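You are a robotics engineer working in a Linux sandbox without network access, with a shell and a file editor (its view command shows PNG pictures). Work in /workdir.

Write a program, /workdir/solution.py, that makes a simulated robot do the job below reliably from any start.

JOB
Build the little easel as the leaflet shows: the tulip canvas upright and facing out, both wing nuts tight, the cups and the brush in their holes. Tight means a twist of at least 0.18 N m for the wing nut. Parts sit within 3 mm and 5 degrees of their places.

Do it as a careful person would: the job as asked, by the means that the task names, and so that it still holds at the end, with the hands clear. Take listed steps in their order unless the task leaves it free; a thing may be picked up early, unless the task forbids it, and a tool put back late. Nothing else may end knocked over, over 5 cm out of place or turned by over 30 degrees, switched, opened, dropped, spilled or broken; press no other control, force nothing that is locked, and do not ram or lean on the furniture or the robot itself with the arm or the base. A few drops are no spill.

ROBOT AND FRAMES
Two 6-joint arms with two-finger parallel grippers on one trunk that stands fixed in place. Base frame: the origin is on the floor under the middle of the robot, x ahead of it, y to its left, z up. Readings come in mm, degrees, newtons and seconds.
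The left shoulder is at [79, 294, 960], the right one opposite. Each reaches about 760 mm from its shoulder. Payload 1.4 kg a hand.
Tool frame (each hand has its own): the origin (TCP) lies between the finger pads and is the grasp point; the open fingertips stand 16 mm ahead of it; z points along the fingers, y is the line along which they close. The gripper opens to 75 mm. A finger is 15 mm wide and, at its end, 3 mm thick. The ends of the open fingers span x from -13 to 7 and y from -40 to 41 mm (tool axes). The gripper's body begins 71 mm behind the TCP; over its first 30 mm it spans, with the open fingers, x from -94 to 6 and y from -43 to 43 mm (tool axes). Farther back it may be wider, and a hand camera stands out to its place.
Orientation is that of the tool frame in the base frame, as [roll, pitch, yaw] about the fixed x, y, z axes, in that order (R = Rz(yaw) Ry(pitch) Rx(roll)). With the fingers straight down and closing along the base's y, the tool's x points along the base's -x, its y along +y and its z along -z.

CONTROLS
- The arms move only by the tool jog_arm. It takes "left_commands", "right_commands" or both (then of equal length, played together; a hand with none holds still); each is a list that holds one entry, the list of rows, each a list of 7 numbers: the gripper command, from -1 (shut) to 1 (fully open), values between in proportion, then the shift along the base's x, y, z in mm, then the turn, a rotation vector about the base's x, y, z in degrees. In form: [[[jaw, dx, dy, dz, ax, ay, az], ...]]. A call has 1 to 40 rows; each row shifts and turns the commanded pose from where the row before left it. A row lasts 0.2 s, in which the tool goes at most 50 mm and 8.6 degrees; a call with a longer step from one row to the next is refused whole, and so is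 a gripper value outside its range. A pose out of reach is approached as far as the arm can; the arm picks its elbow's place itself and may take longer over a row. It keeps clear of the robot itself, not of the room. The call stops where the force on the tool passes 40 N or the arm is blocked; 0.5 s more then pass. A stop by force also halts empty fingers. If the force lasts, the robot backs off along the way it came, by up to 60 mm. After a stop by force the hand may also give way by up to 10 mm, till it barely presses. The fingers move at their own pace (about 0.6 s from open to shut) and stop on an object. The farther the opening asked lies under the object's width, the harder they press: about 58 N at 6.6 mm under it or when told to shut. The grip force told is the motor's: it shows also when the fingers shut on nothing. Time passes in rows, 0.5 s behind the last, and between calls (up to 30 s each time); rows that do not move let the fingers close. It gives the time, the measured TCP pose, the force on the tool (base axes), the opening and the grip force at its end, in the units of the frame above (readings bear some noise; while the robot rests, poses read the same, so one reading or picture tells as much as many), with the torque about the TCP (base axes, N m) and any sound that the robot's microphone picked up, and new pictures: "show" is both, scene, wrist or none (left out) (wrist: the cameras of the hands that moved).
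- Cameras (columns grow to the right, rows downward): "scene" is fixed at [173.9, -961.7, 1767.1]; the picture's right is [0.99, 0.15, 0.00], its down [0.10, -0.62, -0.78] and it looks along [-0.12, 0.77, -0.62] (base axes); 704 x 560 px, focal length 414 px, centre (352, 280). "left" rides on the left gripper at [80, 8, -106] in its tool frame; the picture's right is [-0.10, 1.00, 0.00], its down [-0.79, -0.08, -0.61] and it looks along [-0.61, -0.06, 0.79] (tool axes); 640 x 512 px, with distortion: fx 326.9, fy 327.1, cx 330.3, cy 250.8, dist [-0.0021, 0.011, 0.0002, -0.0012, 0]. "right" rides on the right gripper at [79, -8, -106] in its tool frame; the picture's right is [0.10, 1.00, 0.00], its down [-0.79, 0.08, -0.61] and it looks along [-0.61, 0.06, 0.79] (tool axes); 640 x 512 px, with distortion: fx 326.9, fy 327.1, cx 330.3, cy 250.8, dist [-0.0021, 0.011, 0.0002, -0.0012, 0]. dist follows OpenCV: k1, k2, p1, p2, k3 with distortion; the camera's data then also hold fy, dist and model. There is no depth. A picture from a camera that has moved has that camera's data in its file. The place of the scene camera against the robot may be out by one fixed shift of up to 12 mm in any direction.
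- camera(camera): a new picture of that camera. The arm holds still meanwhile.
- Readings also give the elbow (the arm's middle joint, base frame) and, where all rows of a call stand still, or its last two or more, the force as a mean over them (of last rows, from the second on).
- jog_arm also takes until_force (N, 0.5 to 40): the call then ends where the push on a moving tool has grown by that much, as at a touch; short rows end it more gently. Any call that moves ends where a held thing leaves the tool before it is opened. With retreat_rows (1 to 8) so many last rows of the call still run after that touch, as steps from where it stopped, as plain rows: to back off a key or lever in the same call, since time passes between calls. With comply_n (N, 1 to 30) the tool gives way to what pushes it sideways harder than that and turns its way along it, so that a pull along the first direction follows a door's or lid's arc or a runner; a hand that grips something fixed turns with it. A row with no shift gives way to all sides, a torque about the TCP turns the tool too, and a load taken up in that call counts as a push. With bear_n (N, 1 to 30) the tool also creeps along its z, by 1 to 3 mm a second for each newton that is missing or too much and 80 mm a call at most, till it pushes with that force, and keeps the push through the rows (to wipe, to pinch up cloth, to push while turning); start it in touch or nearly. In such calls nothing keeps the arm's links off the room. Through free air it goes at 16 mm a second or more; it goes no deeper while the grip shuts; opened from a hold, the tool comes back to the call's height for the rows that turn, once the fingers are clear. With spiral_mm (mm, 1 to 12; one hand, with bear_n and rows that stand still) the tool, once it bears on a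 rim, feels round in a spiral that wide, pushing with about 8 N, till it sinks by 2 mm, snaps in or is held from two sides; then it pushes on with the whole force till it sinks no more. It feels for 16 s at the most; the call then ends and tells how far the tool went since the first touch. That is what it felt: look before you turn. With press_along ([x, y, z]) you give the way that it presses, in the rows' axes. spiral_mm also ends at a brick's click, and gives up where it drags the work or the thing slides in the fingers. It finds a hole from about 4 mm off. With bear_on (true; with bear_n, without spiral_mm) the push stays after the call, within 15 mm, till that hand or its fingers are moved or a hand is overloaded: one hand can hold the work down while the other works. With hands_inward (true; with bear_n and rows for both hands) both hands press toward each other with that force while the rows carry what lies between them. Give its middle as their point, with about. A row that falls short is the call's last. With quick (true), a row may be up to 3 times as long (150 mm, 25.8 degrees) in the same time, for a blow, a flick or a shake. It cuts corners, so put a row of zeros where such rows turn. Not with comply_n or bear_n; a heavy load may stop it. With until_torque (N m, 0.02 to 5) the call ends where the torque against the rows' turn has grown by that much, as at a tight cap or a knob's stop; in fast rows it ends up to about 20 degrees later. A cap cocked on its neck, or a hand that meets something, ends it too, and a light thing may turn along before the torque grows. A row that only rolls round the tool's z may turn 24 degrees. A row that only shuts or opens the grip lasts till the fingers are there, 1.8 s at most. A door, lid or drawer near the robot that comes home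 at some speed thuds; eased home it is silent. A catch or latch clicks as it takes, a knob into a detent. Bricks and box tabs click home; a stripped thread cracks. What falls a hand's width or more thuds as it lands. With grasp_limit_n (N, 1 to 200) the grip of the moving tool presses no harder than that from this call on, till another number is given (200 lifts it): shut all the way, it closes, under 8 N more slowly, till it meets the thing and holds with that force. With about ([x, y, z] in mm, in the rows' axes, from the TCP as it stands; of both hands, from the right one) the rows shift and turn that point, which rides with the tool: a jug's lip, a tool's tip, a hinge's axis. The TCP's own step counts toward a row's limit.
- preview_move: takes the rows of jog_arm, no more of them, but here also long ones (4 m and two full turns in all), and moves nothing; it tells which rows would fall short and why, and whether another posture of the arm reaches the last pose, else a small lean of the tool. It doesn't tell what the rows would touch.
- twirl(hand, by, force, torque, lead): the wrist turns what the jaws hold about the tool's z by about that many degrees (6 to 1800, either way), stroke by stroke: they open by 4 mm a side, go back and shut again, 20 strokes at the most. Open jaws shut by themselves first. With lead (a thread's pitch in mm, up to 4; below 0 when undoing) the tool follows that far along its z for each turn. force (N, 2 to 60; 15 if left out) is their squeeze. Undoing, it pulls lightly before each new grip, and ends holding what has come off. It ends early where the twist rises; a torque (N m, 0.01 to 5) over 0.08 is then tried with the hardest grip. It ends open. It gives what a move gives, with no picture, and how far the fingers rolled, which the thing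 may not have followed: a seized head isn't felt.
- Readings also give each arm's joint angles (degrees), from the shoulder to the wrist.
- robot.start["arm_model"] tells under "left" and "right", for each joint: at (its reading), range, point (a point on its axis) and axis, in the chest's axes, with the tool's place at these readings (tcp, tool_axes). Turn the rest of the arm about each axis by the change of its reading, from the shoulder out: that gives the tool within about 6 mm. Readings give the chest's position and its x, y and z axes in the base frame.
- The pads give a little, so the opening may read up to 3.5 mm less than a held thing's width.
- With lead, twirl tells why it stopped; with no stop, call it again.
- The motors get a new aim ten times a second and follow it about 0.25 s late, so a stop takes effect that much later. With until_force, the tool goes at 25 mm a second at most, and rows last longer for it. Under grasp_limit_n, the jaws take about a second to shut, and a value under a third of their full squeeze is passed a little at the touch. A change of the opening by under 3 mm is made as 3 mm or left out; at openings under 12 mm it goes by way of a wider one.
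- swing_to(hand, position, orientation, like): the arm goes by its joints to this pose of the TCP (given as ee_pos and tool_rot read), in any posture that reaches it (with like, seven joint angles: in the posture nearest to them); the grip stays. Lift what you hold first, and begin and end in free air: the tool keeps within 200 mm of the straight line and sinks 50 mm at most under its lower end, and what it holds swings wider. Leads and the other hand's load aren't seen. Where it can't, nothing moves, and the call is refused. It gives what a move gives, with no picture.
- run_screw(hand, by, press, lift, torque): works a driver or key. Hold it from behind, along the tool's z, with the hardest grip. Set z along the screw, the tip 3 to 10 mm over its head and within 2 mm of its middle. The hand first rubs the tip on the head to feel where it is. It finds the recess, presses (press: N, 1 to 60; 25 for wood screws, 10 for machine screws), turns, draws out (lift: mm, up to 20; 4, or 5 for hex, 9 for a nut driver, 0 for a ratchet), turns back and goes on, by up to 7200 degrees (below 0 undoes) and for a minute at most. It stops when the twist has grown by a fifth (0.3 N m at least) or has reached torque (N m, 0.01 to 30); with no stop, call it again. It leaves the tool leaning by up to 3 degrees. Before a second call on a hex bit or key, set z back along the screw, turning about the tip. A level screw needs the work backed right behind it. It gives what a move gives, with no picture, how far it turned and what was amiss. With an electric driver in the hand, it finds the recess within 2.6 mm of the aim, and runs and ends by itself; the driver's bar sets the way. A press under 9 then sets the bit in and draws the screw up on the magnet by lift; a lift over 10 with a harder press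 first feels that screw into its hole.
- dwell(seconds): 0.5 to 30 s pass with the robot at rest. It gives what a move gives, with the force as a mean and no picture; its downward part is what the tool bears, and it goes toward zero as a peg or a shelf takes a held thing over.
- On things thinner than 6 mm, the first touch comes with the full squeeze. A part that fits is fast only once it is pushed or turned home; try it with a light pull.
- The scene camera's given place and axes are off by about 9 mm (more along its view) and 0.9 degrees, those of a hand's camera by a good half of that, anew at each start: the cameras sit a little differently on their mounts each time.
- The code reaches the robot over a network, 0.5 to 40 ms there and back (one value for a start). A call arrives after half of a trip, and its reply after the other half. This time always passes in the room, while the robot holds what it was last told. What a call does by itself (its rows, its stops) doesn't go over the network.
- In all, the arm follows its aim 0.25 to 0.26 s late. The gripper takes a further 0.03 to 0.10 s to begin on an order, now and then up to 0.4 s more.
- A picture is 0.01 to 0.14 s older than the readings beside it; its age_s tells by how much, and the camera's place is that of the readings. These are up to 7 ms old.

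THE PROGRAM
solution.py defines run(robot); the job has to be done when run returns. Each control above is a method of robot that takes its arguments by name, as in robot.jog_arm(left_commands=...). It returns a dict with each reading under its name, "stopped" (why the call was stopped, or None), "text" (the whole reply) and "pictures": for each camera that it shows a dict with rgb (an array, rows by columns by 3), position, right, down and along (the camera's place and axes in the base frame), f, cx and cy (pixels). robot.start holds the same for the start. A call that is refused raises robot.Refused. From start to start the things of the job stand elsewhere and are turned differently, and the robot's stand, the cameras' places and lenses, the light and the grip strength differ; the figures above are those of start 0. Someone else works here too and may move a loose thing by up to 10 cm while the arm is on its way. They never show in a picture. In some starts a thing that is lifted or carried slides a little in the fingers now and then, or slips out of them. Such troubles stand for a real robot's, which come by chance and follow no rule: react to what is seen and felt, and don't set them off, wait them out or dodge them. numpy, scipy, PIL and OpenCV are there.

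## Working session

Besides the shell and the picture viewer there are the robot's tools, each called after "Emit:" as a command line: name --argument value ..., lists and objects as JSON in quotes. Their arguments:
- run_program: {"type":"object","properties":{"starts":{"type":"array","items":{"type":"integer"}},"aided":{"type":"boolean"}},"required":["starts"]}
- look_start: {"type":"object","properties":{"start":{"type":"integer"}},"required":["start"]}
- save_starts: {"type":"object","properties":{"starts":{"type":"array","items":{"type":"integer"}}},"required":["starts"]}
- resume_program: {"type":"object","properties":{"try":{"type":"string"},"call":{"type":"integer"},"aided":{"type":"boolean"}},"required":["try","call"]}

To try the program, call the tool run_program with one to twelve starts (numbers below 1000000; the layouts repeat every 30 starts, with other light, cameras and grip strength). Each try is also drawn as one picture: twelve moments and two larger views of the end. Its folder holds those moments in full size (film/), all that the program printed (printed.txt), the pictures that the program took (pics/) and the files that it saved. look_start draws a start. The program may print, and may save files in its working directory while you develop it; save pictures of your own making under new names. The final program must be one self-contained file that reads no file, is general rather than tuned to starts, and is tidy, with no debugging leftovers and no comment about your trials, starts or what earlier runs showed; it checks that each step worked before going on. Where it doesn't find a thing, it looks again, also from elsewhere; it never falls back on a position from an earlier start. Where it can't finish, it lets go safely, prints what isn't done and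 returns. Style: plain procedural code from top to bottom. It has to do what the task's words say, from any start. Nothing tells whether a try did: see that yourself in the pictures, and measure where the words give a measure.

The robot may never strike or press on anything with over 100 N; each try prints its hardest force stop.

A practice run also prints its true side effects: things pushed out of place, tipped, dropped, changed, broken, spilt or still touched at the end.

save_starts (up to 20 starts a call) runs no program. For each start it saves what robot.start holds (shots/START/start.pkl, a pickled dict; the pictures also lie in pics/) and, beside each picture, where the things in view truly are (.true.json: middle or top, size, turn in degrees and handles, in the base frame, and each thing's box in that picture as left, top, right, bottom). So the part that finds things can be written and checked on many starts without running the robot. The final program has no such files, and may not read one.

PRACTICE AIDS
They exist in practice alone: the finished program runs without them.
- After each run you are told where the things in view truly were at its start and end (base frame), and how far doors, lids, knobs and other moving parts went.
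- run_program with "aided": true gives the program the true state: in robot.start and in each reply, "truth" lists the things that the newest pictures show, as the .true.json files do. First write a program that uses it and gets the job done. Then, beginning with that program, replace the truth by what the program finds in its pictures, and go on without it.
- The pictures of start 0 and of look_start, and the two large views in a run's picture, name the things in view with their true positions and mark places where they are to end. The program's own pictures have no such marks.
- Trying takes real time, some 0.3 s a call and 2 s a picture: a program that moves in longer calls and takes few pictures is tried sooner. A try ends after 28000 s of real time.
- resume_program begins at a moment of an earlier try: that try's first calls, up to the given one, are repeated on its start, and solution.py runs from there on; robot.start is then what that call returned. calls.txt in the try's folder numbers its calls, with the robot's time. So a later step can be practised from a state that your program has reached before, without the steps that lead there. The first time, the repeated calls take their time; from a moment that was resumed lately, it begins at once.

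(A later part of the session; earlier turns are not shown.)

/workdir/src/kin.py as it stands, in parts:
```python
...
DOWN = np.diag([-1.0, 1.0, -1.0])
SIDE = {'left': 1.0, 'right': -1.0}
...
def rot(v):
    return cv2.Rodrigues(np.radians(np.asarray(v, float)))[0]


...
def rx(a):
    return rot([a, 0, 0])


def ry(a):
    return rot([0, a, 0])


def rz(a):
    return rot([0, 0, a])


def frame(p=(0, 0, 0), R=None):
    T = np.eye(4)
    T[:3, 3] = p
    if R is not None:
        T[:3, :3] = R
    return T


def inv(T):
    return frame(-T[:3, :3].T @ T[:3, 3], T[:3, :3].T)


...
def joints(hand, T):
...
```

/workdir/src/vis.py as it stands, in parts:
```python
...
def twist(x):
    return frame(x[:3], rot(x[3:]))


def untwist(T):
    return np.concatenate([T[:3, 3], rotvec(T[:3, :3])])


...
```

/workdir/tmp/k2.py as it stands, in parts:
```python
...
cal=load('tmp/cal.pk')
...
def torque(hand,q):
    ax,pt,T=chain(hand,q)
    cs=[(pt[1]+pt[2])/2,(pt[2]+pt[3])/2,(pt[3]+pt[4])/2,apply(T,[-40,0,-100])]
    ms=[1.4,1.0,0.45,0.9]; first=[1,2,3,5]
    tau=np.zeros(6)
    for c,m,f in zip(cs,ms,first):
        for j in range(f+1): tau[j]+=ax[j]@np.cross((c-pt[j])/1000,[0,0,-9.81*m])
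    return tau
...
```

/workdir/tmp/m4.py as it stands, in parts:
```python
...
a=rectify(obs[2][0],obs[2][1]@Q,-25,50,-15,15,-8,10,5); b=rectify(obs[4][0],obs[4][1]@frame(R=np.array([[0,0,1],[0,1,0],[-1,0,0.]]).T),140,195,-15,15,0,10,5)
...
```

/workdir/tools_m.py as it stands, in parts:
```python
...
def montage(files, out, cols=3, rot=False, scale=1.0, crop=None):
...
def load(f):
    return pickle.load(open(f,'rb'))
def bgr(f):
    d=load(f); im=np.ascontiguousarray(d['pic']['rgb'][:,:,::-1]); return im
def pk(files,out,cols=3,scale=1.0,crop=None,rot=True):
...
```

```bash
cd /workdir && cat > tmp/k3.py <<'EOF'
exec(open('/workdir/tmp/k2.py').read().split("for mode in")[0])
def fw(hand,q,L):
    s = SIDE[hand]
    R = rz(-s * q[0]); p = np.array([60, 300 * s, 960.0])+L[:3] + R @ [20, 0, 0]
    R = R @ ry(q[1]); p = p + R @ [0, 0, 264+L[3]]
    R = R @ ry(q[2] - 90); p = p + R @ [245+L[4], L[5], 60]
    R = R @ ry(q[3] - 90); p = p + R @ [0, 0, -74+L[6]]
    R = R @ rx(s * (q[4] - 90)) @ rz(s * q[5])
    return frame(p + R @ (np.array([-44, 0, -166.3])+L[7:10]), R @ DOWN)
for mode in ('off','off+flex','off+flex+len','off+flex+mount','off+flex+ecc'):
  print(mode); allr=[]
  for (k,h),(X,rows) in cal.items():
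    qs=[joints(h,r['T'])[0] for r in rows]; taus=[torque(h,q) for q in qs]
    def res(x,out=False):
        rr=[];ee=[]
        for r,q,tau in zip(rows,qs,taus):
            dq=x[:6].copy()
            if 'flex' in mode: dq+=x[6:12]*tau
            if 'ecc' in mode: dq+=x[21:27]*np.sin(np.radians(q))+x[27:33]*np.cos(np.radians(q))
            XX=X@twist(x[15:21]) if 'mount' in mode else X
            W=r['W']@frame([x[12],x[13],0],rz(x[14]))
            T=fw(h,q+dq,x[21:31]*('len' in mode))
            e=untwist(inv(W)@T@XX@r['C'])
            ee.append(e); rr.append(e/[.4,.4,.4,.15,.15,.15])
        if out: return np.array(ee)
        return np.r_[np.concatenate(rr),x[:6]/5,x[6:12]/1,x[12:15]/[.5,.5,.4],x[15:21]/[1,1,1,.5,.5,.5],x[21:]/2]
    s=least_squares(res,np.zeros(33),loss='soft_l1'); e=res(s.x,True); allr.append(e)
    print(k,h[0],'rms',e.std(0).round(2),'off',s.x[:6].round(1),'flex',s.x[7:12].round(2), s.x[15:21].round(1) if 'mount' in mode else s.x[21:].round(1) if 'len' in mode or 'ecc' in mode else '')
  print(np.vstack(allr).std(0))
EOF
python3 tmp/k3.py
```

```text
off
0 l rms [0.76 0.69 0.62 0.04 0.08 0.11] off [-0.2  0.4 -0.1  2.4 -0.2 -3.3] flex [ 0.  0.  0.  0. -0.] 
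0 r rms [0.8  0.71 0.67 0.09 0.06 0.12] off [-0.4  0.3 -0.2  1.3 -0.8 -2.4] flex [ 0.  0. -0.  0.  0.] 
3 l rms [1.12 0.46 0.8  0.11 0.11 0.12] off [-0.4  0.1  0.5  1.7  0.5  2.4] flex [ 0. -0.  0. -0. -0.] 
3 r rms [0.93 1.02 0.72 0.08 0.09 0.15] off [ 0.1 -0.   0.2  0.8  1.7  2.6] flex [-0.  0.  0. -0. -0.] 
7 l rms [0.77 0.86 0.97 0.14 0.11 0.16] off [-1.   0.7 -0.2  2.7 -1.2 -0.6] flex [-0. -0. -0.  0.  0.] 
7 r rms [0.83 0.57 0.94 0.06 0.09 0.19] off [-1.   0.4  0.1  1.8 -1.7 -3.6] flex [-0. -0. -0. -0. -0.] 
11 l rms [0.91 0.75 0.52 0.13 0.1  0.1 ] off [-0.2 -0.1 -0.  -1.   0.3  1.6] flex [ 0. -0.  0. -0. -0.] 
11 r rms [0.76 1.25 1.55 0.07 0.11 0.23] off [ 0.2 -0.4  0.8 -1.8  0.8  1.4] flex [-0.  0. -0. -0. -0.] 
12 l rms [0.86 0.49 0.87 0.15 0.11 0.14] off [ 0.1 -0.3  0.4 -0.3  0.5  0.3] flex [ 0.  0. -0. -0.  0.] 
12 r rms [0.51 0.93 1.11 0.11 0.11 0.16] off [-0.4  0.6 -0.1  2.3  0.5 -3.1] flex [ 0.  0.  0.  0. -0.] 
15 l rms [0.96 1.55 0.62 0.18 0.09 0.13] off [ 0.  -0.4  0.8  1.9  1.3  4.3] flex [-0.  0.  0.  0. -0.] 
15 r rms [0.82 0.85 0.76 0.06 0.06 0.11] off [ 0.8  0.1  0.  -0.   2.4 -3.4] flex [ 0. -0.  0. -0.  0.] 
[0.86 0.91 0.9  0.11 0.14 0.15]
off+flex
0 l rms [0.68 0.52 0.66 0.08 0.07 0.12] off [-0.3  0.9 -0.6  2.5 -0.2 -3.4] flex [-0.02 -0.    0.42  0.05  0.07] 
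0 r rms [0.66 0.52 0.54 0.13 0.1  0.12] off [-0.5  0.6 -1.1  1.3 -0.9 -2.5] flex [-0.    0.06  0.5   0.34 -0.04] 
3 l rms [0.96 0.5  0.73 0.1  0.16 0.12] off [-0.7  0.9 -1.   1.8  0.5  2.2] flex [-0.03  0.13  0.49 -0.35 -0.09] 
3 r rms [1.   0.69 0.61 0.11 0.1  0.15] off [ 0.1 -0.4 -0.2  0.7  1.6  2.5] flex [0.04 0.08 0.52 0.12 0.05] 
7 l rms [0.76 0.67 1.04 0.11 0.14 0.17] off [-1.2  1.4 -2.8  2.9 -1.2 -0.6] flex [-0.03  0.37  0.13 -0.19  0.06] 
7 r rms [0.86 0.47 0.91 0.07 0.11 0.19] off [-1.   0.9  0.2  1.9 -1.7 -3.6] flex [-0.02 -0.11  0.25  0.1   0.03] 
11 l rms [0.57 0.48 0.45 0.13 0.11 0.11] off [ 0.1 -1.8  1.2 -1.3  0.3  1.8] flex [ 0.13 -0.05  0.8   0.68  0.13] 
11 r rms [0.56 0.9  1.33 0.12 0.17 0.22] off [ 0.3 -1.8  1.1 -2.   0.8  1.6] flex [0.11 0.07 0.48 0.75 0.06] 
12 l rms [0.64 0.26 0.46 0.2  0.11 0.12] off [ 0.1 -0.9  0.8 -0.5  0.4  0.1] flex [ 0.06 -0.09  0.6   0.42 -0.04] 
12 r rms [0.74 0.69 0.92 0.07 0.26 0.14] off [-0.6  2.6  1.2  2.5  0.3 -3.4] flex [-0.1  -0.62  1.08 -1.14 -0.05] 
15 l rms [0.66 0.78 0.54 0.12 0.11 0.12] off [ 0.  -0.  -1.   1.9  1.3  4.5] flex [-0.01  0.29  0.45  0.54 -0.11] 
15 r rms [0.75 0.75 0.74 0.06 0.08 0.11] off [ 0.8  0.2  0.9 -0.2  2.4 -3.4] flex [-0.   -0.21  0.48 -0.13  0.  ] 
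[0.76 0.63 0.8  0.12 0.17 0.14]
off+flex+len
0 l rms [0.65 0.41 0.57 0.06 0.07 0.12] off [-0.4  0.6 -0.1  2.1 -0.2 -3.4] flex [-0.01  0.05  0.07  0.1   0.07] [ 6.3 -1.4  0.4  1.4 -0.2 -0.2  0.5 -0.5 -0.3 -0.4  0.   0. ]
0 r rms [0.46 0.49 0.49 0.09 0.08 0.12] off [-0.5  0.7 -1.   1.2 -0.9 -2.6] flex [-0.01  0.11  0.12  0.12  0.  ] [ 2.4  0.9  0.1  0.6 -0.2  0.2  1.7 -0.9  0.3 -0.3  0.   0. ]
3 l rms [0.69 0.38 0.8  0.09 0.11 0.12] off [-0.2 -0.5  0.9  1.7  0.5  2.3] flex [ 0.02 -0.    0.27 -0.22 -0.08] [ 8.5 -1.6 -0.8  0.  -1.6  0.1 -1.6 -1.3 -0.1  1.   0.   0. ]
3 r rms [0.76 0.54 0.57 0.09 0.07 0.15] off [-0.1 -0.8  0.8  0.4  1.6  2.4] flex [ 0.06 -0.    0.3  -0.21  0.08] [ 2.4  0.7  0.   0.8  0.3  2.1 -0.6 -0.8  0.4  1.2  0.   0. ]
7 l rms [0.76 0.55 1.03 0.11 0.1  0.16] off [-1.   0.7 -2.5  2.9 -1.2 -0.5] flex [-0.    0.44 -0.04  0.1   0.09] [ 4.7 -0.1 -0.8  1.5  0.7  0.5 -0.2 -0.3  0.4 -1.   0.   0. ]
7 r rms [0.72 0.31 0.78 0.07 0.09 0.19] off [-1.3  0.4  1.2  1.5 -1.8 -3.7] flex [-0.01 -0.16  0.09 -0.08  0.07] [ 5.4  3.3 -0.7  0.2 -1.1  1.3  0.1 -0.6  0.5  1.2  0.   0. ]
11 l rms [0.56 0.34 0.37 0.12 0.1  0.11] off [-0.  -1.   0.9 -1.3  0.4  1.6] flex [ 0.07 -0.09  0.59  0.07  0.15] [-3.4  0.9  0.1  0.4 -0.  -0.9 -0.5 -0.5 -0.3  0.6  0.   0. ]
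11 r rms [0.5  0.73 1.01 0.07 0.09 0.23] off [-0.2  0.2  0.7 -2.3  0.8  1.3] flex [ 0.01 -0.    0.18 -0.55  0.07] [-2.2  0.2  0.1 -0.3 -2.3  2.5  0.2 -0.4  0.5  3.9  0.   0. ]
12 l rms [0.36 0.27 0.36 0.17 0.11 0.13] off [ 0.  -0.5  1.  -0.5  0.5  0.2] flex [ 0.03 -0.11  0.31  0.22 -0.01] [ 0.9 -1.1 -0.5  0.8 -2.   0.1 -1.1 -0.9 -0.2  1.   0.   0. ]
12 r rms [0.42 0.45 0.76 0.09 0.19 0.14] off [-0.6  0.5  2.9  2.7  0.4 -3.4] flex [-0.02 -0.71  1.06 -0.59 -0.  ] [ 6.7  2.6 -2.2 -0.2  0.1  2.3 -1.5 -1.   1.1 -0.   0.   0. ]
15 l rms [0.68 0.51 0.37 0.09 0.12 0.12] off [ 0.1 -1.2 -0.6  2.4  1.3  4.4] flex [ 0.07  0.23  0.66  0.42 -0.11] [10.2 -0.2 -2.7 -0.4  0.6 -0.1 -1.  -0.2 -0.1  1.5  0.   0. ]
15 r rms [0.64 0.72 0.72 0.06 0.08 0.11] off [ 0.5 -0.   1.1 -0.3  2.4 -3.4] flex [ 0.01 -0.19  0.34 -0.05 -0.  ] [ 0.2  1.3  1.  -0.   0.4  2.   0.9 -0.8  0.6 -1.1  0.   0. ]
[0.62 0.5  0.7  0.1  0.13 0.15]
off+flex+mount
0 l rms [0.63 0.48 0.61 0.08 0.08 0.11] off [-0.3  0.9 -0.4  2.4 -0.3 -3.4] flex [-0.02 -0.01  0.3  -0.27  0.08] [-0.1  0.2 -0.5  0.  -0.   0.1]
0 r rms [0.5  0.5  0.5  0.11 0.11 0.13] off [-0.5  0.7 -1.3  1.3 -0.9 -2.5] flex [-0.    0.08  0.43 -0.19 -0.01] [ 0.1 -0.1 -0.8  0.   0.  -0. ]
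3 l rms [0.97 0.39 0.69 0.1  0.19 0.11] off [-0.7  0.8 -0.7  2.   0.4  1.9] flex [-0.03  0.08  0.29 -0.4  -0.08] [-0.  -0.6 -0.2 -0.  -0.1 -0.1]
3 r rms [0.83 0.63 0.59 0.06 0.08 0.15] off [ 0.1 -0.1  0.2  0.6  1.6  2.4] flex [ 0.03 -0.01  0.34 -0.28  0.06] [ 0.1  0.1 -1.4 -0.   0.  -0. ]
7 l rms [0.73 0.66 1.09 0.12 0.12 0.16] off [-1.2  1.5 -2.9  2.9 -1.2 -0.6] flex [-0.04  0.38  0.12 -0.27  0.08] [ 0.2  0.   0.2  0.1  0.  -0.1]
7 r rms [0.84 0.33 0.8  0.07 0.13 0.19] off [-1.2  1.2 -0.   1.9 -1.8 -3.5] flex [-0.03 -0.1   0.16 -0.38  0.06] [ 0.3  0.  -0.9 -0.   0.1 -0.2]
11 l rms [0.55 0.39 0.4  0.14 0.08 0.1 ] off [ 0.1 -1.5  1.2 -1.4  0.3  1.7] flex [ 0.1  -0.08  0.64  0.25  0.15] [-0.1  0.2 -0.7  0.  -0.  -0. ]
11 r rms [0.5  0.78 0.98 0.14 0.13 0.22] off [ 0.2 -1.3  0.7 -2.   0.7  1.6] flex [0.1  0.11 0.37 0.31 0.08] [ 0.3 -0.1 -2.1 -0.2  0.  -0.1]
12 l rms [0.47 0.3  0.39 0.17 0.11 0.12] off [ 0.1 -0.8  1.  -0.4  0.4  0.3] flex [ 0.06 -0.15  0.61  0.34 -0.03] [-0.2 -0.7 -0.7 -0.1  0.   0.1]
12 r rms [0.58 0.52 0.72 0.1  0.32 0.12] off [-0.7  2.7  0.8  2.6  0.2 -3.2] flex [-0.11 -0.57  0.99 -1.09 -0.04] [ 0.6 -1.   0.2 -0.   0.1 -0.3]
15 l rms [0.74 0.62 0.49 0.11 0.11 0.12] off [ 0.  -0.  -1.   2.   1.3  4.4] flex [-0.    0.26  0.45  0.45 -0.1 ] [-0.  -0.7 -0.1 -0.   0.  -0. ]
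15 r rms [0.67 0.7  0.71 0.09 0.1  0.11] off [ 0.8  0.2  1.  -0.2  2.4 -3.1] flex [-0.   -0.24  0.38 -0.57  0.  ] [ 0.3 -0.3 -0.2  0.1  0.  -0.2]
[0.69 0.55 0.71 0.12 0.18 0.14]
off+flex+ecc
0 l rms [0.55 0.46 0.67 0.12 0.09 0.12] off [ 1.1  3.5 -2.9  2.8 -0.1 -3.2] flex [-0.29  0.25  0.24 -0.2  -0.03] [-1.5  1.7  0.2  0.  -0.1 -0.1 -0.9 -0.5 -0.1  0.1  0.3 -0.1]
0 r rms [0.56 0.53 0.52 0.12 0.1  0.13] off [ 1.  -0.4 -1.   1.3 -0.8 -2.5] flex [ 0.15  0.12  0.11 -0.54 -0.07] [-1.2 -0.8 -0.6  0.2 -0.1 -0.  -1.1  0.3 -0.3  0.3  0.5 -0.1]
3 l rms [0.79 0.35 0.61 0.18 0.15 0.08] off [-2.8  1.1 -0.3  1.  -0.9  2.4] flex [-0.14  0.04  1.04  0.07 -0.07] [ 1.   1.2 -0.6  0.7  1.4 -0.2  1.9  0.5 -0.   0.3  0.2 -0.2]
3 r rms [0.89 0.58 0.45 0.16 0.12 0.16] off [-0.5  1.  -2.2  1.2 -0.2  2.5] flex [-0.02  0.36  0.18 -0.55 -0.02] [ 0.1  0.2  0.5 -0.2  1.9 -0.1  0.7 -1.1 -0.4 -0.4  0.4 -0. ]
7 l rms [0.74 0.65 0.93 0.13 0.12 0.15] off [-0.8 -0.3 -2.6  2.6 -2.1 -0.6] flex [ 0.18  0.39  0.19 -0.05  0.01] [-0.5 -0.8 -0.7  0.5  0.9 -0.1 -0.2  0.7 -0.4  0.1  0.   0.1]
7 r rms [0.57 0.37 0.93 0.1  0.12 0.18] off [-2.4  0.3 -1.   1.6 -1.9 -3.6] flex [-0.06  0.02  0.45 -1.79  0.03] [ 0.3  1.2 -0.4  0.7  0.2 -0.   1.4  1.1 -0.5  0.1  1.2 -0.1]
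11 l rms [0.5  0.42 0.42 0.1  0.09 0.11] off [-0.5 -2.   2.9 -2.4 -0.3  1.9] flex [ 0.11 -0.32  1.37 -0.85  0.12] [ 0.3  0.1 -0.3  0.9  0.6  0.   0.6  0.2  0.1  0.3  0.9 -0.1]
11 r rms [0.64 0.81 0.91 0.09 0.13 0.19] off [-0.1 -4.4  1.8 -1.7  0.2  1.8] flex [ 0.24  0.18  0.09 -1.53  0.02] [ 0.7 -0.2 -1.1 -0.6  0.6 -0.  -0.   1.6  0.3  0.3  0.9 -0.4]
12 l rms [0.51 0.24 0.4  0.18 0.11 0.11] off [ 0.3  1.2  0.9 -1.   1.4  0.3] flex [-0.2  -0.06  0.76 -0.21 -0.  ] [-0.1  1.6 -0.2  0.5 -0.9 -0.  -0.1 -0.7 -0.   0.2  0.5 -0.1]
12 r rms [0.46 0.46 1.01 0.09 0.17 0.13] off [-0.2  3.8 -0.9  3.2  1.8 -3.2] flex [-0.36 -0.64  1.26 -0.03 -0.08] [-0.8  2.   1.6 -0.3 -1.4 -0.1  0.3  0.5  0.3 -0.3  0.1 -0.1]
15 l rms [0.64 0.73 0.44 0.09 0.11 0.1 ] off [-0.5 -1.1  0.3  0.7  1.3  4.5] flex [ 0.01  0.21  0.68  0.43 -0.08] [ 0.3  0.3 -1.1  1.1  0.1 -0.   0.4  1.   0.1  0.6  0.  -0.1]
15 r rms [0.55 0.82 0.65 0.09 0.08 0.1 ] off [-0.1  1.6  0.6 -1.   2.4 -3.3] flex [-0.14 -0.07  0.29  0.12 -0.01] [ 0.5  0.7 -0.5  0.6  0.1 -0.   0.9 -0.5 -0.1  0.8  0.1 -0.1]
[0.64 0.57 0.71 0.13 0.14 0.14]
```

```bash
cd /workdir && cat > tmp/k4.py <<'EOF'
exec(open('/workdir/tmp/k3.py').read().split("for mode in ('off','off+flex','off+flex+len'")[0])
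import sys
def run(mode,show=True):
  allr=[]
  for (k,h),(X,rows) in cal.items():
    qs=[joints(h,r['T'])[0] for r in rows]; taus=[torque(h,q) for q in qs]
    def res(x,out=False):
        rr=[];ee=[]; prev=None
        for r,q,tau in zip(rows,qs,taus):
            dq=x[:6].copy()
            if 'flex' in mode: dq+=x[6:12]*tau
            if 'dir' in mode and prev is not None: dq+=x[33:39]*np.sign(q-prev)
            prev=q
            XX=X@twist(x[15:21]) if 'mount' in mode else X
            W=r['W']@frame([x[12],x[13],0],rz(x[14]))
            L=x[21:31]*np.r_[[1.*('sh' in mode)]*3,[1.*('len' in mode)]*7]
            T=fw(h,q+dq,L)
            if 'tilt' in mode: c=np.array([60,300*SIDE[h],960]); T=frame(c)@frame(R=rot([x[31],x[32],0]))@frame(-c)@T
            e=untwist(inv(W)@T@XX@r['C'])
            ee.append(e); rr.append(e/[.4,.4,.4,.15,.15,.15])
        if out: return np.array(ee)
        return np.r_[np.concatenate(rr),x[:6]/5,x[6:12]/1,x[12:15]/[.5,.5,.4],x[15:21]/[1,1,1,.5,.5,.5],x[21:24]/20,x[24:]/2]
    s=least_squares(res,np.zeros(39),loss='soft_l1'); e=res(s.x,True); allr.append(e)
    if show: print(k,h[0],'rms',e.std(0).round(2),'off',s.x[:6].round(1),'flex',s.x[7:12].round(2),'sh',s.x[21:24].round(1), s.x[31:33].round(2),s.x[33:].round(2))
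  print(mode,np.vstack(allr).std(0))
for m in ('sh','sh+dir','sh+dir+flex','dir+flex'): run(m)
EOF
python3 tmp/k4.py
```

```text
0 l rms [0.78 0.58 0.63 0.04 0.08 0.12] off [-0.2  0.4  0.4  1.9 -0.2 -3.3] flex [-0.  0.  0. -0. -0.] sh [ 7.4 -1.   2.6] [0. 0.] [0. 0. 0. 0. 0. 0.]
0 r rms [0.77 0.69 0.67 0.09 0.06 0.12] off [-0.3  0.3  0.1  1.1 -0.8 -2.4] flex [ 0.  0.  0. -0. -0.] sh [ 4.  -0.2  1.4] [0. 0.] [0. 0. 0. 0. 0. 0.]
3 l rms [1.1  0.43 0.78 0.11 0.11 0.12] off [-0.1  0.   1.   1.3  0.5  2.4] flex [-0.  0. -0. -0.  0.] sh [7.5 1.2 1.5] [0. 0.] [0. 0. 0. 0. 0. 0.]
3 r rms [0.88 0.92 0.7  0.09 0.07 0.15] off [ 0.1  0.   1.  -0.1  1.6  2.5] flex [ 0.  0. -0. -0.  0.] sh [1.4 0.8 4.1] [0. 0.] [0. 0. 0. 0. 0. 0.]
7 l rms [0.76 0.84 0.92 0.14 0.11 0.16] off [-0.5  0.5 -0.3  3.  -1.2 -0.6] flex [ 0. -0.  0. -0. -0.] sh [ 9.5  2.6 -1.9] [0. 0.] [0. 0. 0. 0. 0. 0.]
7 r rms [0.86 0.52 0.91 0.07 0.09 0.19] off [-1.2  0.3  0.6  1.4 -1.8 -3.6] flex [-0. -0.  0. -0.  0.] sh [3.6 3.9 1.6] [0. 0.] [0. 0. 0. 0. 0. 0.]
11 l rms [0.83 0.72 0.5  0.13 0.09 0.11] off [-0.2  0.   0.8 -2.1  0.3  1.6] flex [-0.  0. -0.  0. -0.] sh [-5.7  0.3  4.7] [0. 0.] [0. 0. 0. 0. 0. 0.]
11 r rms [0.66 1.32 1.23 0.09 0.1  0.22] off [-0.5  0.1  1.2 -2.5  0.7  1.3] flex [-0.  0. -0.  0.  0.] sh [-7.9  1.8  5. ] [0. 0.] [0. 0. 0. 0. 0. 0.]
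12 l rms [0.83 0.46 0.69 0.14 0.11 0.13] off [-0.   0.1  0.6 -1.   0.5  0.2] flex [0. 0. 0. 0. 0.] sh [-1.8 -0.4  3.7] [0. 0.] [0. 0. 0. 0. 0. 0.]
12 r rms [0.47 0.85 1.15 0.11 0.11 0.16] off [-0.3  0.3  0.4  2.1  0.5 -3.1] flex [-0.  0. -0.  0. -0.] sh [6.7 4.  0.3] [0. 0.] [0. 0. 0. 0. 0. 0.]
15 l rms [1.01 1.54 0.51 0.18 0.09 0.13] off [ 0.2 -0.5  0.6  2.2  1.3  4.3] flex [-0. -0. -0.  0.  0.] sh [ 9.5  0.6 -1.9] [0. 0.] [0. 0. 0. 0. 0. 0.]
15 r rms [0.69 0.85 0.77 0.06 0.06 0.11] off [ 0.2  0.1  0.7 -0.6  2.4 -3.4] flex [-0.  0.  0.  0.  0.] sh [-3.4  5.   2.8] [0. 0.] [0. 0. 0. 0. 0. 0.]
sh [0.82 0.89 0.83 0.11 0.12 0.15]
0 l rms [0.65 0.59 0.59 0.05 0.08 0.1 ] off [-0.2  0.5  0.2  2.  -0.2 -3.3] flex [-0.  0. -0.  0. -0.] sh [ 7.1 -0.9  2.1] [-0. -0.] [-0.06 -0.   -0.02 -0.05 -0.07 -0.02]
0 r rms [0.68 0.69 0.6  0.09 0.07 0.11] off [-0.3  0.4 -0.1  1.1 -0.8 -2.4] flex [-0. -0.  0.  0.  0.] sh [ 3.4 -0.2  1.5] [-0. -0.] [-0.04 -0.04 -0.04 -0.05 -0.03  0.01]
3 l rms [0.96 0.38 0.78 0.14 0.11 0.12] off [-0.1 -0.1  1.1  1.4  0.5  2.3] flex [-0. -0.  0.  0.  0.] sh [7.6 0.6 0.9] [ 0. -0.] [-0.04  0.   -0.04 -0.06 -0.08 -0.02]
3 r rms [0.63 0.6  0.69 0.09 0.08 0.11] off [-0.   0.2  0.6  0.2  1.6  2.4] flex [-0.  0.  0. -0. -0.] sh [0.1 0.9 3.5] [0. 0.] [-0.14  0.04  0.07 -0.   -0.07 -0.07]
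7 l rms [0.52 0.79 0.88 0.14 0.08 0.12] off [-0.5  0.4 -0.5  3.2 -1.2 -0.5] flex [ 0. -0. -0.  0.  0.] sh [ 9.6  2.7 -3.2] [-0.  0.] [-0.13  0.07  0.04 -0.06 -0.1  -0.06]
7 r rms [0.71 0.57 0.8  0.09 0.09 0.18] off [-1.3  0.2  0.5  1.5 -1.8 -3.7] flex [ 0. -0. -0. -0. -0.] sh [3.4 4.2 0.9] [0. 0.] [-0.04  0.07  0.09  0.04 -0.08 -0.02]
11 l rms [0.65 0.67 0.47 0.12 0.08 0.08] off [-0.2  0.   0.7 -1.9  0.4  1.6] flex [-0.  0. -0. -0.  0.] sh [-5.9  0.4  4. ] [-0. -0.] [-0.06  0.04  0.   -0.07 -0.03  0.07]
11 r rms [0.63 1.17 1.15 0.09 0.12 0.22] off [-0.5  0.4  0.9 -2.5  0.7  1.4] flex [ 0.  0. -0. -0.  0.] sh [-8.8  1.5  5.6] [-0. -0.] [-0.02  0.03  0.11  0.03 -0.03  0.01]
12 l rms [0.63 0.37 0.49 0.16 0.11 0.13] off [-0.  -0.1  0.5 -0.6  0.5  0.3] flex [-0. -0. -0.  0. -0.] sh [-1.4 -0.6  1.8] [-0.  0.] [-0.07  0.01 -0.14 -0.23 -0.11  0.02]
12 r rms [0.5  0.8  1.17 0.11 0.1  0.12] off [-0.4  0.5  0.3  2.1  0.5 -3.2] flex [-0.  0.  0.  0. -0.] sh [6.  4.3 0.5] [ 0. -0.] [-0.02 -0.03 -0.01 -0.02  0.01  0.11]
15 l rms [1.   1.   0.49 0.14 0.1  0.12] off [ 0.3 -0.5  0.4  2.2  1.3  4.4] flex [ 0.  0.  0. -0.  0.] sh [ 9.7  1.1 -2. ] [ 0. -0.] [-0.   -0.04 -0.03 -0.23 -0.04 -0.08]
15 r rms [0.62 0.71 0.64 0.07 0.05 0.09] off [ 0.3  0.2  0.3 -0.3  2.5 -3.3] flex [ 0.  0.  0. -0. -0.] sh [-3.4  4.2  1.8] [-0.  0.] [-0.06  0.05  0.04  0.06 -0.02  0.03]
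sh+dir [0.7  0.73 0.77 0.12 0.12 0.13]
0 l rms [0.46 0.25 0.57 0.09 0.08 0.09] off [-0.3  0.5 -1.   2.3 -0.2 -3.3] flex [0.   0.18 0.21 0.68 0.04] sh [ 6.9 -0.8  1.1] [0. 0.] [-0.1   0.01 -0.02 -0.02 -0.02 -0.03]
0 r rms [0.4  0.29 0.42 0.16 0.09 0.1 ] off [-0.4 -0.7  0.1  1.3 -0.9 -2.5] flex [ 0.05 -0.    0.48  1.18 -0.06] sh [ 4.7  1.6 -1.4] [-0.  0.] [-0.07 -0.03 -0.04 -0.04 -0.02 -0.01]
3 l rms [0.75 0.38 0.76 0.14 0.12 0.12] off [-0.2 -0.2  0.3  1.6  0.5  2.2] flex [ 0.01  0.07  0.49  0.02 -0.07] sh [ 6.9  0.5 -0.7] [-0. -0.] [-0.05 -0.01 -0.06 -0.05 -0.1  -0.03]
3 r rms [0.64 0.42 0.61 0.12 0.11 0.1 ] off [ 0.  -0.5  0.1  0.5  1.6  2.5] flex [ 0.05  0.09  0.38  0.42 -0.  ] sh [1.2 0.9 1.2] [-0.  0.] [-0.12 -0.    0.02 -0.   -0.05 -0.07]
7 l rms [0.44 0.35 0.75 0.16 0.11 0.11] off [-0.5  0.8 -1.1  3.1 -1.2 -0.5] flex [-0.03  0.1   0.31  0.81  0.05] sh [ 9.1  3.  -2.1] [0. 0.] [-0.1   0.11  0.05 -0.    0.05 -0.03]
7 r rms [0.62 0.5  0.79 0.09 0.08 0.18] off [-1.2  1.1 -0.8  1.3 -1.7 -3.6] flex [-0.06  0.26 -0.21  0.32  0.  ] sh [3.2 3.3 2.9] [ 0. -0.] [-0.06  0.15  0.12  0.05 -0.05 -0.02]
11 l rms [0.53 0.31 0.39 0.11 0.1  0.08] off [-0.1 -1.   0.3 -1.3  0.4  1.7] flex [0.08 0.02 0.72 0.23 0.18] sh [-4.8  0.5  0.3] [-0. -0.] [-0.08 -0.04 -0.04  0.02 -0.03  0.03]
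11 r rms [0.6  0.93 1.02 0.08 0.13 0.21] off [-0.5  0.1 -0.7 -2.5  0.8  1.5] flex [0.04 0.29 0.27 0.05 0.06] sh [-9.5  1.6  5.2] [0. 0.] [-0.04  0.01  0.05  0.03 -0.04  0.01]
12 l rms [0.51 0.18 0.36 0.2  0.11 0.12] off [-0.2 -1.   0.8 -0.2  0.4  0.1] flex [ 0.06 -0.1   0.6   0.31 -0.04] sh [-1.1 -1.8 -1.2] [0. 0.] [-0.06 -0.01 -0.09 -0.13 -0.07  0.02]
12 r rms [0.61 0.56 0.91 0.12 0.11 0.12] off [-0.5 -0.1  4.2  2.5  0.5 -3.3] flex [ 0.01 -0.88  1.17  0.14 -0.  ] sh [ 6.3  5.6 -4. ] [-0. -0.] [-0.01 -0.03 -0.02 -0.    0.04  0.09]
15 l rms [0.67 0.48 0.36 0.12 0.14 0.11] off [ 0.3 -1.1 -0.8  2.6  1.3  4.5] flex [ 0.06  0.2   0.7   0.95 -0.09] sh [10.6  1.4 -4. ] [0. 0.] [-0.04 -0.01 -0.02 -0.04 -0.01 -0.07]
15 r rms [0.44 0.31 0.56 0.14 0.07 0.08] off [ 0.3  0.   0.  -0.5  2.5 -3.3] flex [-0.    0.09  0.31  1.11  0.04] sh [-3.   5.   1.3] [-0.  0.] [-0.09  0.06  0.03  0.05  0.09  0.03]
sh+dir+flex [0.57 0.46 0.67 0.13 0.13 0.13]
0 l rms [0.54 0.25 0.62 0.12 0.09 0.1 ] off [-0.4  1.5 -1.7  2.7 -0.2 -3.4] flex [-0.04  0.11  0.47  0.31  0.02] sh [-0. -0. -0.] [ 0. -0.] [-0.13  0.01 -0.02 -0.04 -0.05 -0.06]
0 r rms [0.5  0.37 0.45 0.15 0.1  0.1 ] off [-0.6  0.7 -1.   1.4 -0.9 -2.6] flex [-0.01  0.03  0.5   0.66 -0.07] sh [-0. -0. -0.] [-0.  0.] [-0.08 -0.02 -0.03 -0.04 -0.03 -0.01]
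3 l rms [0.84 0.42 0.71 0.12 0.17 0.13] off [-0.7  1.2 -0.9  1.8  0.4  2.2] flex [-0.05  0.07  0.56 -0.5  -0.07] sh [ 0. -0.  0.] [-0. -0.] [-0.08  0.01 -0.02 -0.03 -0.11 -0.06]
3 r rms [0.69 0.39 0.61 0.11 0.11 0.1 ] off [ 0.  -0.3 -0.3  0.8  1.6  2.5] flex [ 0.04  0.06  0.49  0.23 -0.02] sh [ 0. -0. -0.] [ 0. -0.] [-0.13  0.    0.03  0.   -0.06 -0.07]
7 l rms [0.47 0.43 0.88 0.12 0.13 0.12] off [-1.2  1.9 -1.9  2.9 -1.2 -0.5] flex [-0.07  0.17  0.23  0.32  0.03] sh [-0.  0. -0.] [-0.  0.] [-0.1   0.11  0.05 -0.    0.04 -0.03]
7 r rms [0.74 0.53 0.82 0.09 0.1  0.19] off [-1.1  1.6 -0.9  2.1 -1.8 -3.6] flex [-0.06  0.01  0.13  0.04  0.01] sh [0. 0. 0.] [-0. -0.] [-0.07  0.1   0.09  0.01 -0.06 -0.03]
11 l rms [0.48 0.35 0.45 0.12 0.11 0.08] off [ 0.1 -1.6  0.8 -1.3  0.4  1.8] flex [ 0.11 -0.    0.82  0.61  0.16] sh [-0. -0.  0.] [-0. -0.] [-0.06 -0.04 -0.05  0.01 -0.01  0.03]
11 r rms [0.55 0.87 1.34 0.13 0.18 0.21] off [ 0.3 -1.8  1.1 -2.   0.8  1.6] flex [0.11 0.06 0.49 0.79 0.07] sh [-0. -0. -0.] [-0. -0.] [-0.03 -0.    0.   -0.01 -0.02  0.01]
12 l rms [0.51 0.16 0.38 0.19 0.11 0.12] off [ 0.1 -0.7  0.5 -0.4  0.4  0.2] flex [ 0.05 -0.03  0.48  0.33 -0.05] sh [ 0.  0. -0.] [0. 0.] [-0.07 -0.   -0.1  -0.13 -0.07  0.02]
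12 r rms [0.78 0.63 0.92 0.1  0.22 0.12] off [-0.6  3.   2.1  2.6  0.3 -3.4] flex [-0.12 -0.88  1.45 -1.15 -0.01] sh [0. 0. 0.] [-0.  0.] [-0.1  -0.04 -0.02  0.01 -0.11 -0.  ]
15 l rms [0.6  0.75 0.55 0.13 0.11 0.12] off [-0.   0.1 -1.2  1.9  1.3  4.5] flex [-0.01  0.3   0.38  0.63 -0.11] sh [ 0. -0. -0.] [-0.  0.] [-0.05 -0.01  0.   -0.01  0.   -0.08]
15 r rms [0.48 0.33 0.58 0.13 0.08 0.09] off [ 0.9  0.5 -0.1 -0.2  2.5 -3.3] flex [-0.02 -0.01  0.51  0.88  0.04] sh [-0. -0.  0.] [-0. -0.] [-0.09  0.06  0.01  0.04  0.08  0.02]
dir+flex [0.62 0.5  0.75 0.13 0.16 0.13]
```

```bash
cd /workdir
ls runs/008_start2 runs/007_start2 | head -80; python3 - <<'EOF'
import sys; sys.path.insert(0,'/workdir')
from tools_m import *
fs=sorted(glob.glob('/workdir/runs/008_start2/*.pkl'))
print([f.split('/')[-1] for f in fs])
EOF
```

```text
runs/007_start2:
000_base.pkl
001_base.pkl
002_peg.pkl
003_peg.pkl
004_peg.pkl
005_peg.pkl
006_up1.pkl
007_up1.pkl
008_up1.pkl
009_up1.pkl
010_up2.pkl
011_up2.pkl
012_up2.pkl
013_up2.pkl
014_clamp.pkl
015_clamp.pkl
016_clamp.pkl
017_clamp.pkl
018_canvas.pkl
019_canvas.pkl
020_ledge.pkl
021_ledge.pkl
022_ledge.pkl
023_ledge.pkl
024_nut.pkl
025_nut.pkl
026_nut.pkl
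027_nut.pkl
028_cup.pkl
029_cup.pkl
030_cup.pkl
031_cup.pkl
032_bar.pkl
033_bar.pkl
034_bar.pkl
035_bar.pkl
036_rack.pkl
037_rack.pkl
038_brush.pkl
calls.txt
film
film.png
log.txt
pics
printed.txt
solution.py

runs/008_start2:
000_grip.pkl
001_own.pkl
002_scene.pkl
003_grip.pkl
004_own.pkl
005_grip.pkl
006_own.pkl
007_scene.pkl
008_grip.pkl
009_own.pkl
010_grip.pkl
011_own.pkl
012_grip.pkl
013_own.pkl
014_grip.pkl
015_own.pkl
016_grip.pkl
017_own.pkl
018_jaw.pkl
019_jaw.pkl
020_jaw.pkl
021_jaw.pkl
022_jaw.pkl
023_jaw.pkl
024_jaw.pkl
025_jaw.pkl
026_jaw.pkl
027_jaw.pkl
028_jaw.pkl
029_jaw.pkl
030_jaw.pkl
['000_grip.pkl', '001_own.pkl', '002_scene.pkl', '003_grip.pkl', '004_own.pkl', '005_grip.pkl', '006_own.pkl', '007_scene.pkl', '008_grip.pkl', '009_own.pkl', '010_grip.pkl', '011_own.pkl', '012_grip.pkl', '013_own.pkl', '014_grip.pkl', '015_own.pkl', '016_grip.pkl', '017_own.pkl', '018_jaw.pkl', '019_jaw.pkl', '020_jaw.pkl', '021_jaw.pkl', '022_jaw.pkl', '023_jaw.pkl', '024_jaw.pkl', '025_jaw.pkl', '026_jaw.pkl', '027_jaw.pkl', '028_jaw.pkl', '029_jaw.pkl', '030_jaw.pkl', '031_jaw.pkl', '032_base.pkl', '033_base.pkl', '034_base.pkl', '035_base.pkl', '036_base.pkl', '037_base.pkl']
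```

```bash
cd /workdir && python3 - <<'EOF'
import sys; sys.path.insert(0,'/workdir')
from tools_m import *
d='/workdir/runs/007_start2/'
fs=[d+f for f in ('019_canvas.pkl','025_nut.pkl','027_nut.pkl','029_cup.pkl','036_rack.pkl','038_brush.pkl')]
pk(fs,'tmp/a.png',3,0.9)
d='/workdir/runs/008_start2/'
fs=[d+f for f in ('000_grip.pkl','003_grip.pkl','005_grip.pkl','008_grip.pkl','010_grip.pkl','014_grip.pkl')]
pk(fs,'tmp/b.png',3,0.8)
EOF
```

```text
(no output)
```

View /workdir/tmp/a.png

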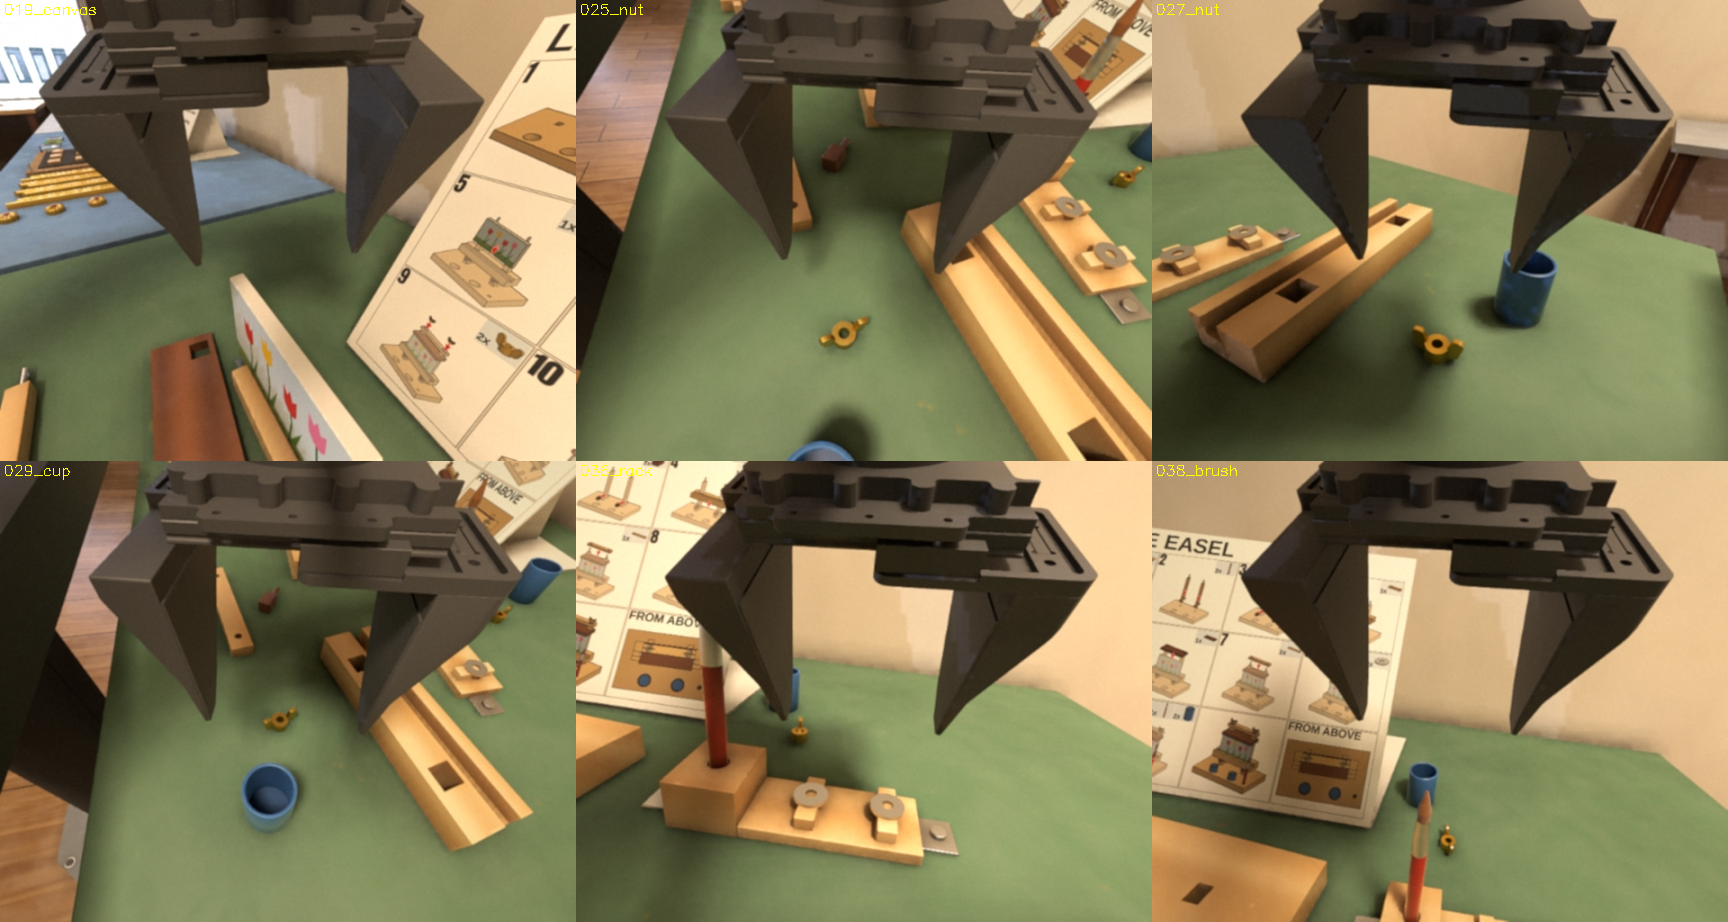

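View /workdir/tmp/b.png

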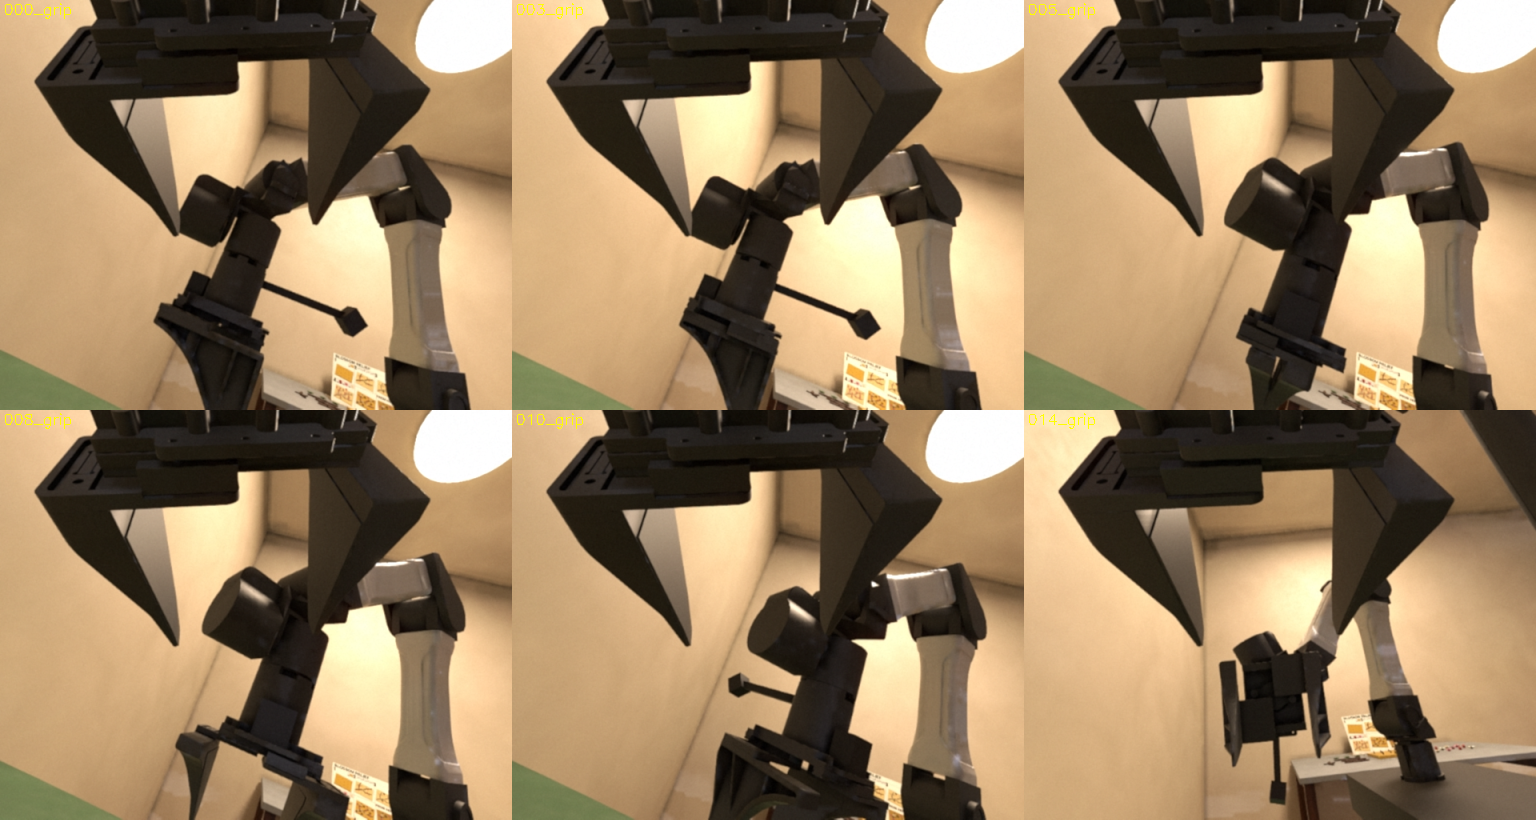

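```bash
cd /workdir && cat tmp/metro.py; cat tmp/m4.py | head -40; python3 - <<'EOF'
import sys; sys.path.insert(0,'/workdir')
from tools_m import *
d='/workdir/runs/007_start2/'
ims=[]
for f,c in (('025_nut',(300,100,380,180)),('027_nut',(280,85,360,165)),('024_nut',None),('026_nut',None)):
    r=load(d+f+'.pkl'); 
    if c is None:
        t=[t for t in r['truth'] if t['name']=='wing nut' and 'box' in t]; t=max(t,key=lambda t:t['box'][2]-t['box'][0]); b=t['box']; u,v=(b[0]+b[2])//2,(b[1]+b[3])//2; c=(u-40,v-40,u+40,v+40)
    ims.append(cv2.resize(bgr(d+f+'.pkl')[c[1]:c[3],c[0]:c[2]][::-1,::-1],(400,400),interpolation=cv2.INTER_CUBIC))
montage(ims,'tmp/a.png',4)
EOF
```

```text
exec(open('/workdir/dev.py').read())
from scipy.spatial import cKDTree
def finger_mask(v,grow=5):
    r=v['rgb']; s=r.sum(2)+1
    dark=(r.max(2)<110)&((r.max(2)-r.min(2))<0.3*r.max(2)+4)&(r[...,1]<=r[...,0]+1)
    dark[:195]=0
    dark=cv2.morphologyEx(dark.astype(np.uint8),cv2.MORPH_OPEN,np.ones((5,5),np.uint8))
    return cv2.dilate(dark,np.ones((2*grow+1,2*grow+1),np.uint8))
def solve(build,P,free,obs,iters=4,spread=(30,30,30,8,8,8),verbose=True):
    # obs: list of [view,C]
    for it in range(iters):
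        M=build(**P); Ms=[build(**{**P,k:P[k]+0.02}) for k in free]
        H=np.eye(len(free))*0.05; g=np.zeros(len(free))
        for o in obs:
            v=o[0]; r=fit(v,M,o[1],o[2] if len(o)>2 else spread,widths=(2.5,1.5,1) if it<2 else (1.2,1)); o[1]=C=r['C']
            if 'ids' not in r: continue
            pts,tg,ids=contour(v,M,C); uv,n=image_edges(v,C,pts,tg)
            off,w=find_edges(v,uv,n,6); w=w*np.exp(-0.5*(off/(2.0 if it<2 else 1.1))**2); t=w.sum(1); goal=(w*off).sum(1)/(t+1e-9); t=t/(t+0.3)
            A=np.zeros((len(pts),len(free)))
            for j,M2 in enumerate(Ms):
                p2,_,i2=contour(v,M2,C); dd,ii=cKDTree(np.c_[p2,i2*10]).query(np.c_[pts,ids*10])
                A[:,j]=np.where(dd<0.1,((project(v,apply(C,p2[ii]))-uv)*n).sum(1)/0.02,0)
            J=slope(v,C,pts,n); Hc=(J*t[:,None]).T@J+np.diag(2/np.square(o[2] if len(o)>2 else spread)); B=(A*t[:,None]).T@J
            H+=(A*t[:,None]).T@A-B@np.linalg.solve(Hc,B.T); g+=A.T@(t*goal)-B@np.linalg.solve(Hc,J.T@(t*goal))
        dx=np.linalg.solve(H,g)
        for k,d in zip(free,dx): P[k]+=float(d)
    sd=np.sqrt(np.diag(np.linalg.inv(H)))*0.5
    print({k:f'{P[k]:.2f}+-{s:.2f}' for k,s in zip(free,sd)})
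    M=build(**P); print('support',[round(fit(o[0],M,o[1],spread,widths=(1,))['support'],2) for o in obs])
    return M
def start(files,M,W,corr=None,reach=30,spread=(30,30,30,8,8,8),widths=(6,4,2.5,1.5,1)):
    obs=[]
    for f in files:
        d=load(f); v=make_view(d['pic']); v['blocked']=finger_mask(v); Tc=campose(d['pic'])
        if corr is None: corr_=frame([-10,5,-3],rot([0,-3.3,-4.2])) if d['cam']=='left' else frame()
        else: corr_=corr
        Tt=frame(Tc[:3,3]+corr_[:3,3],corr_[:3,:3]@Tc[:3,:3])
        C=best_shift(v,M,inv(Tt)@W,reach); r=fit(v,M,C,spread,widths=widths); obs.append([v,r['C']])
    return obs
exec(open('/workdir/tmp/metro.py').read())
G=lambda n:sorted(glob.glob(f'runs/007_start2/*{n}*.pkl'))
ims=[]
def upright(tx,ty,tl,fl,ft,fw,px,py,top,sr,end,hz,hr):
    return shape(2,block(-tx,tx,-ty,ty,-tl,0),block(-fw,fw,-fl,fl,0,ft),block(-px,px,-py,py,0,top),rod((0,0,top),(0,0,end),sr,(1,)),ring((0,-py,hz),hr,(0,1,0)),ring((0,py,hz),hr,(0,1,0)))
P=dict(tx=5.7,ty=5.7,tl=18,fl=23.7,ft=7.7,fw=7.7,px=7.7,py=7.7,top=159,sr=2.5,end=183,hz=22,hr=3.3)
W=frame([350,413,748],rz(92)@ry(90))@frame([0,0,-82.5])
obs=start(G('up1')+G('up2'),upright(**P),W,spread=(2,8,8,1.5,.5,.5))
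for o in obs:o.append((1,3,3,.5,.3,.3))
solve(upright,P,['top','tl','fl','ft','hz','tx','ty'],obs,6)
o=obs[6]; print((W@inv(o[1]))[:3,3]-campose(load(G('up2')[2])['pic'])[:3,3])
Q=frame(R=np.array([[0,0,1],[1,0,0],[0,1,0.]]).T)
a=rectify(obs[2][0],obs[2][1]@Q,-25,50,-15,15,-8,10,5); b=rectify(obs[4][0],obs[4][1]@frame(R=np.array([[0,0,1],[0,1,0],[-1,0,0.]]).T),140,195,-15,15,0,10,5)
def bar(L,w,H,r,mx): return shape(3,block(-L,L,-w,w,0,H),ring((-mx,0,H),r),ring((mx,0,H),r))
P=dict(L=72,w=11,H=12,r=3.5,mx=55)
obs=start(G('bar'),bar(**P),frame([299,-39,740],rz(96)),reach=45,spread=(20,20,20,3,3,5))
M=solve(bar,P,['L','w','H','r'],obs,6)
for f,o in zip(G('bar'),obs):
    Tc=campose(load(f)['pic']); Tt=frame([299,-39,740],rz(96))@inv(o[1]); print(Tt[:3,3]-Tc[:3,3],rotvec(Tt[:3,:3]@Tc[:3,:3].T))
def ledge(L,yb,ym,yg,yf,H,Hg,Hf,hx,hy,mx):
    return shape(3,block(-L,L,ym,yb,0,H),block(-L,L,yf,yg,0,Hf),{'solids':block(-L,L,yf,yb,0,Hg)['solids']},outline([(-L,ym,Hg),(-L,yg,Hg),(L,yg,Hg),(L,ym,Hg)]),*[window(s*mx-hx,s*mx+hx,-hy,hy,H) for s in (-1,1)])
P=dict(L=95,yb=14,ym=-14,yg=-28,yf=-37,H=26,Hg=12,Hf=26,hx=8.7,hy=8.7,mx=55)
obs=start(G('ledge'),ledge(**P),frame([424,-215,740],rz(100))@frame([0,11.5,0]),reach=45,spread=(20,20,20,3,3,5))
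M2=solve(ledge,P,[k for k in P if k!='mx'],obs,8)
ims+=[a,b]+[draw(o[0],[(M2,o[1])],740) for o in obs]
montage(ims[:2],'tmp/b.png',2);montage(ims[2:],'tmp/a.png',2,scale=0.8)
A=cv2.imread('tmp/a.png');B=cv2.imread('tmp/b.png');montage([B],'tmp/b.png',1)Traceback (most recent call last):
  File "<stdin>", line 8, in <module>
ValueError: max() iterable argument is empty
```

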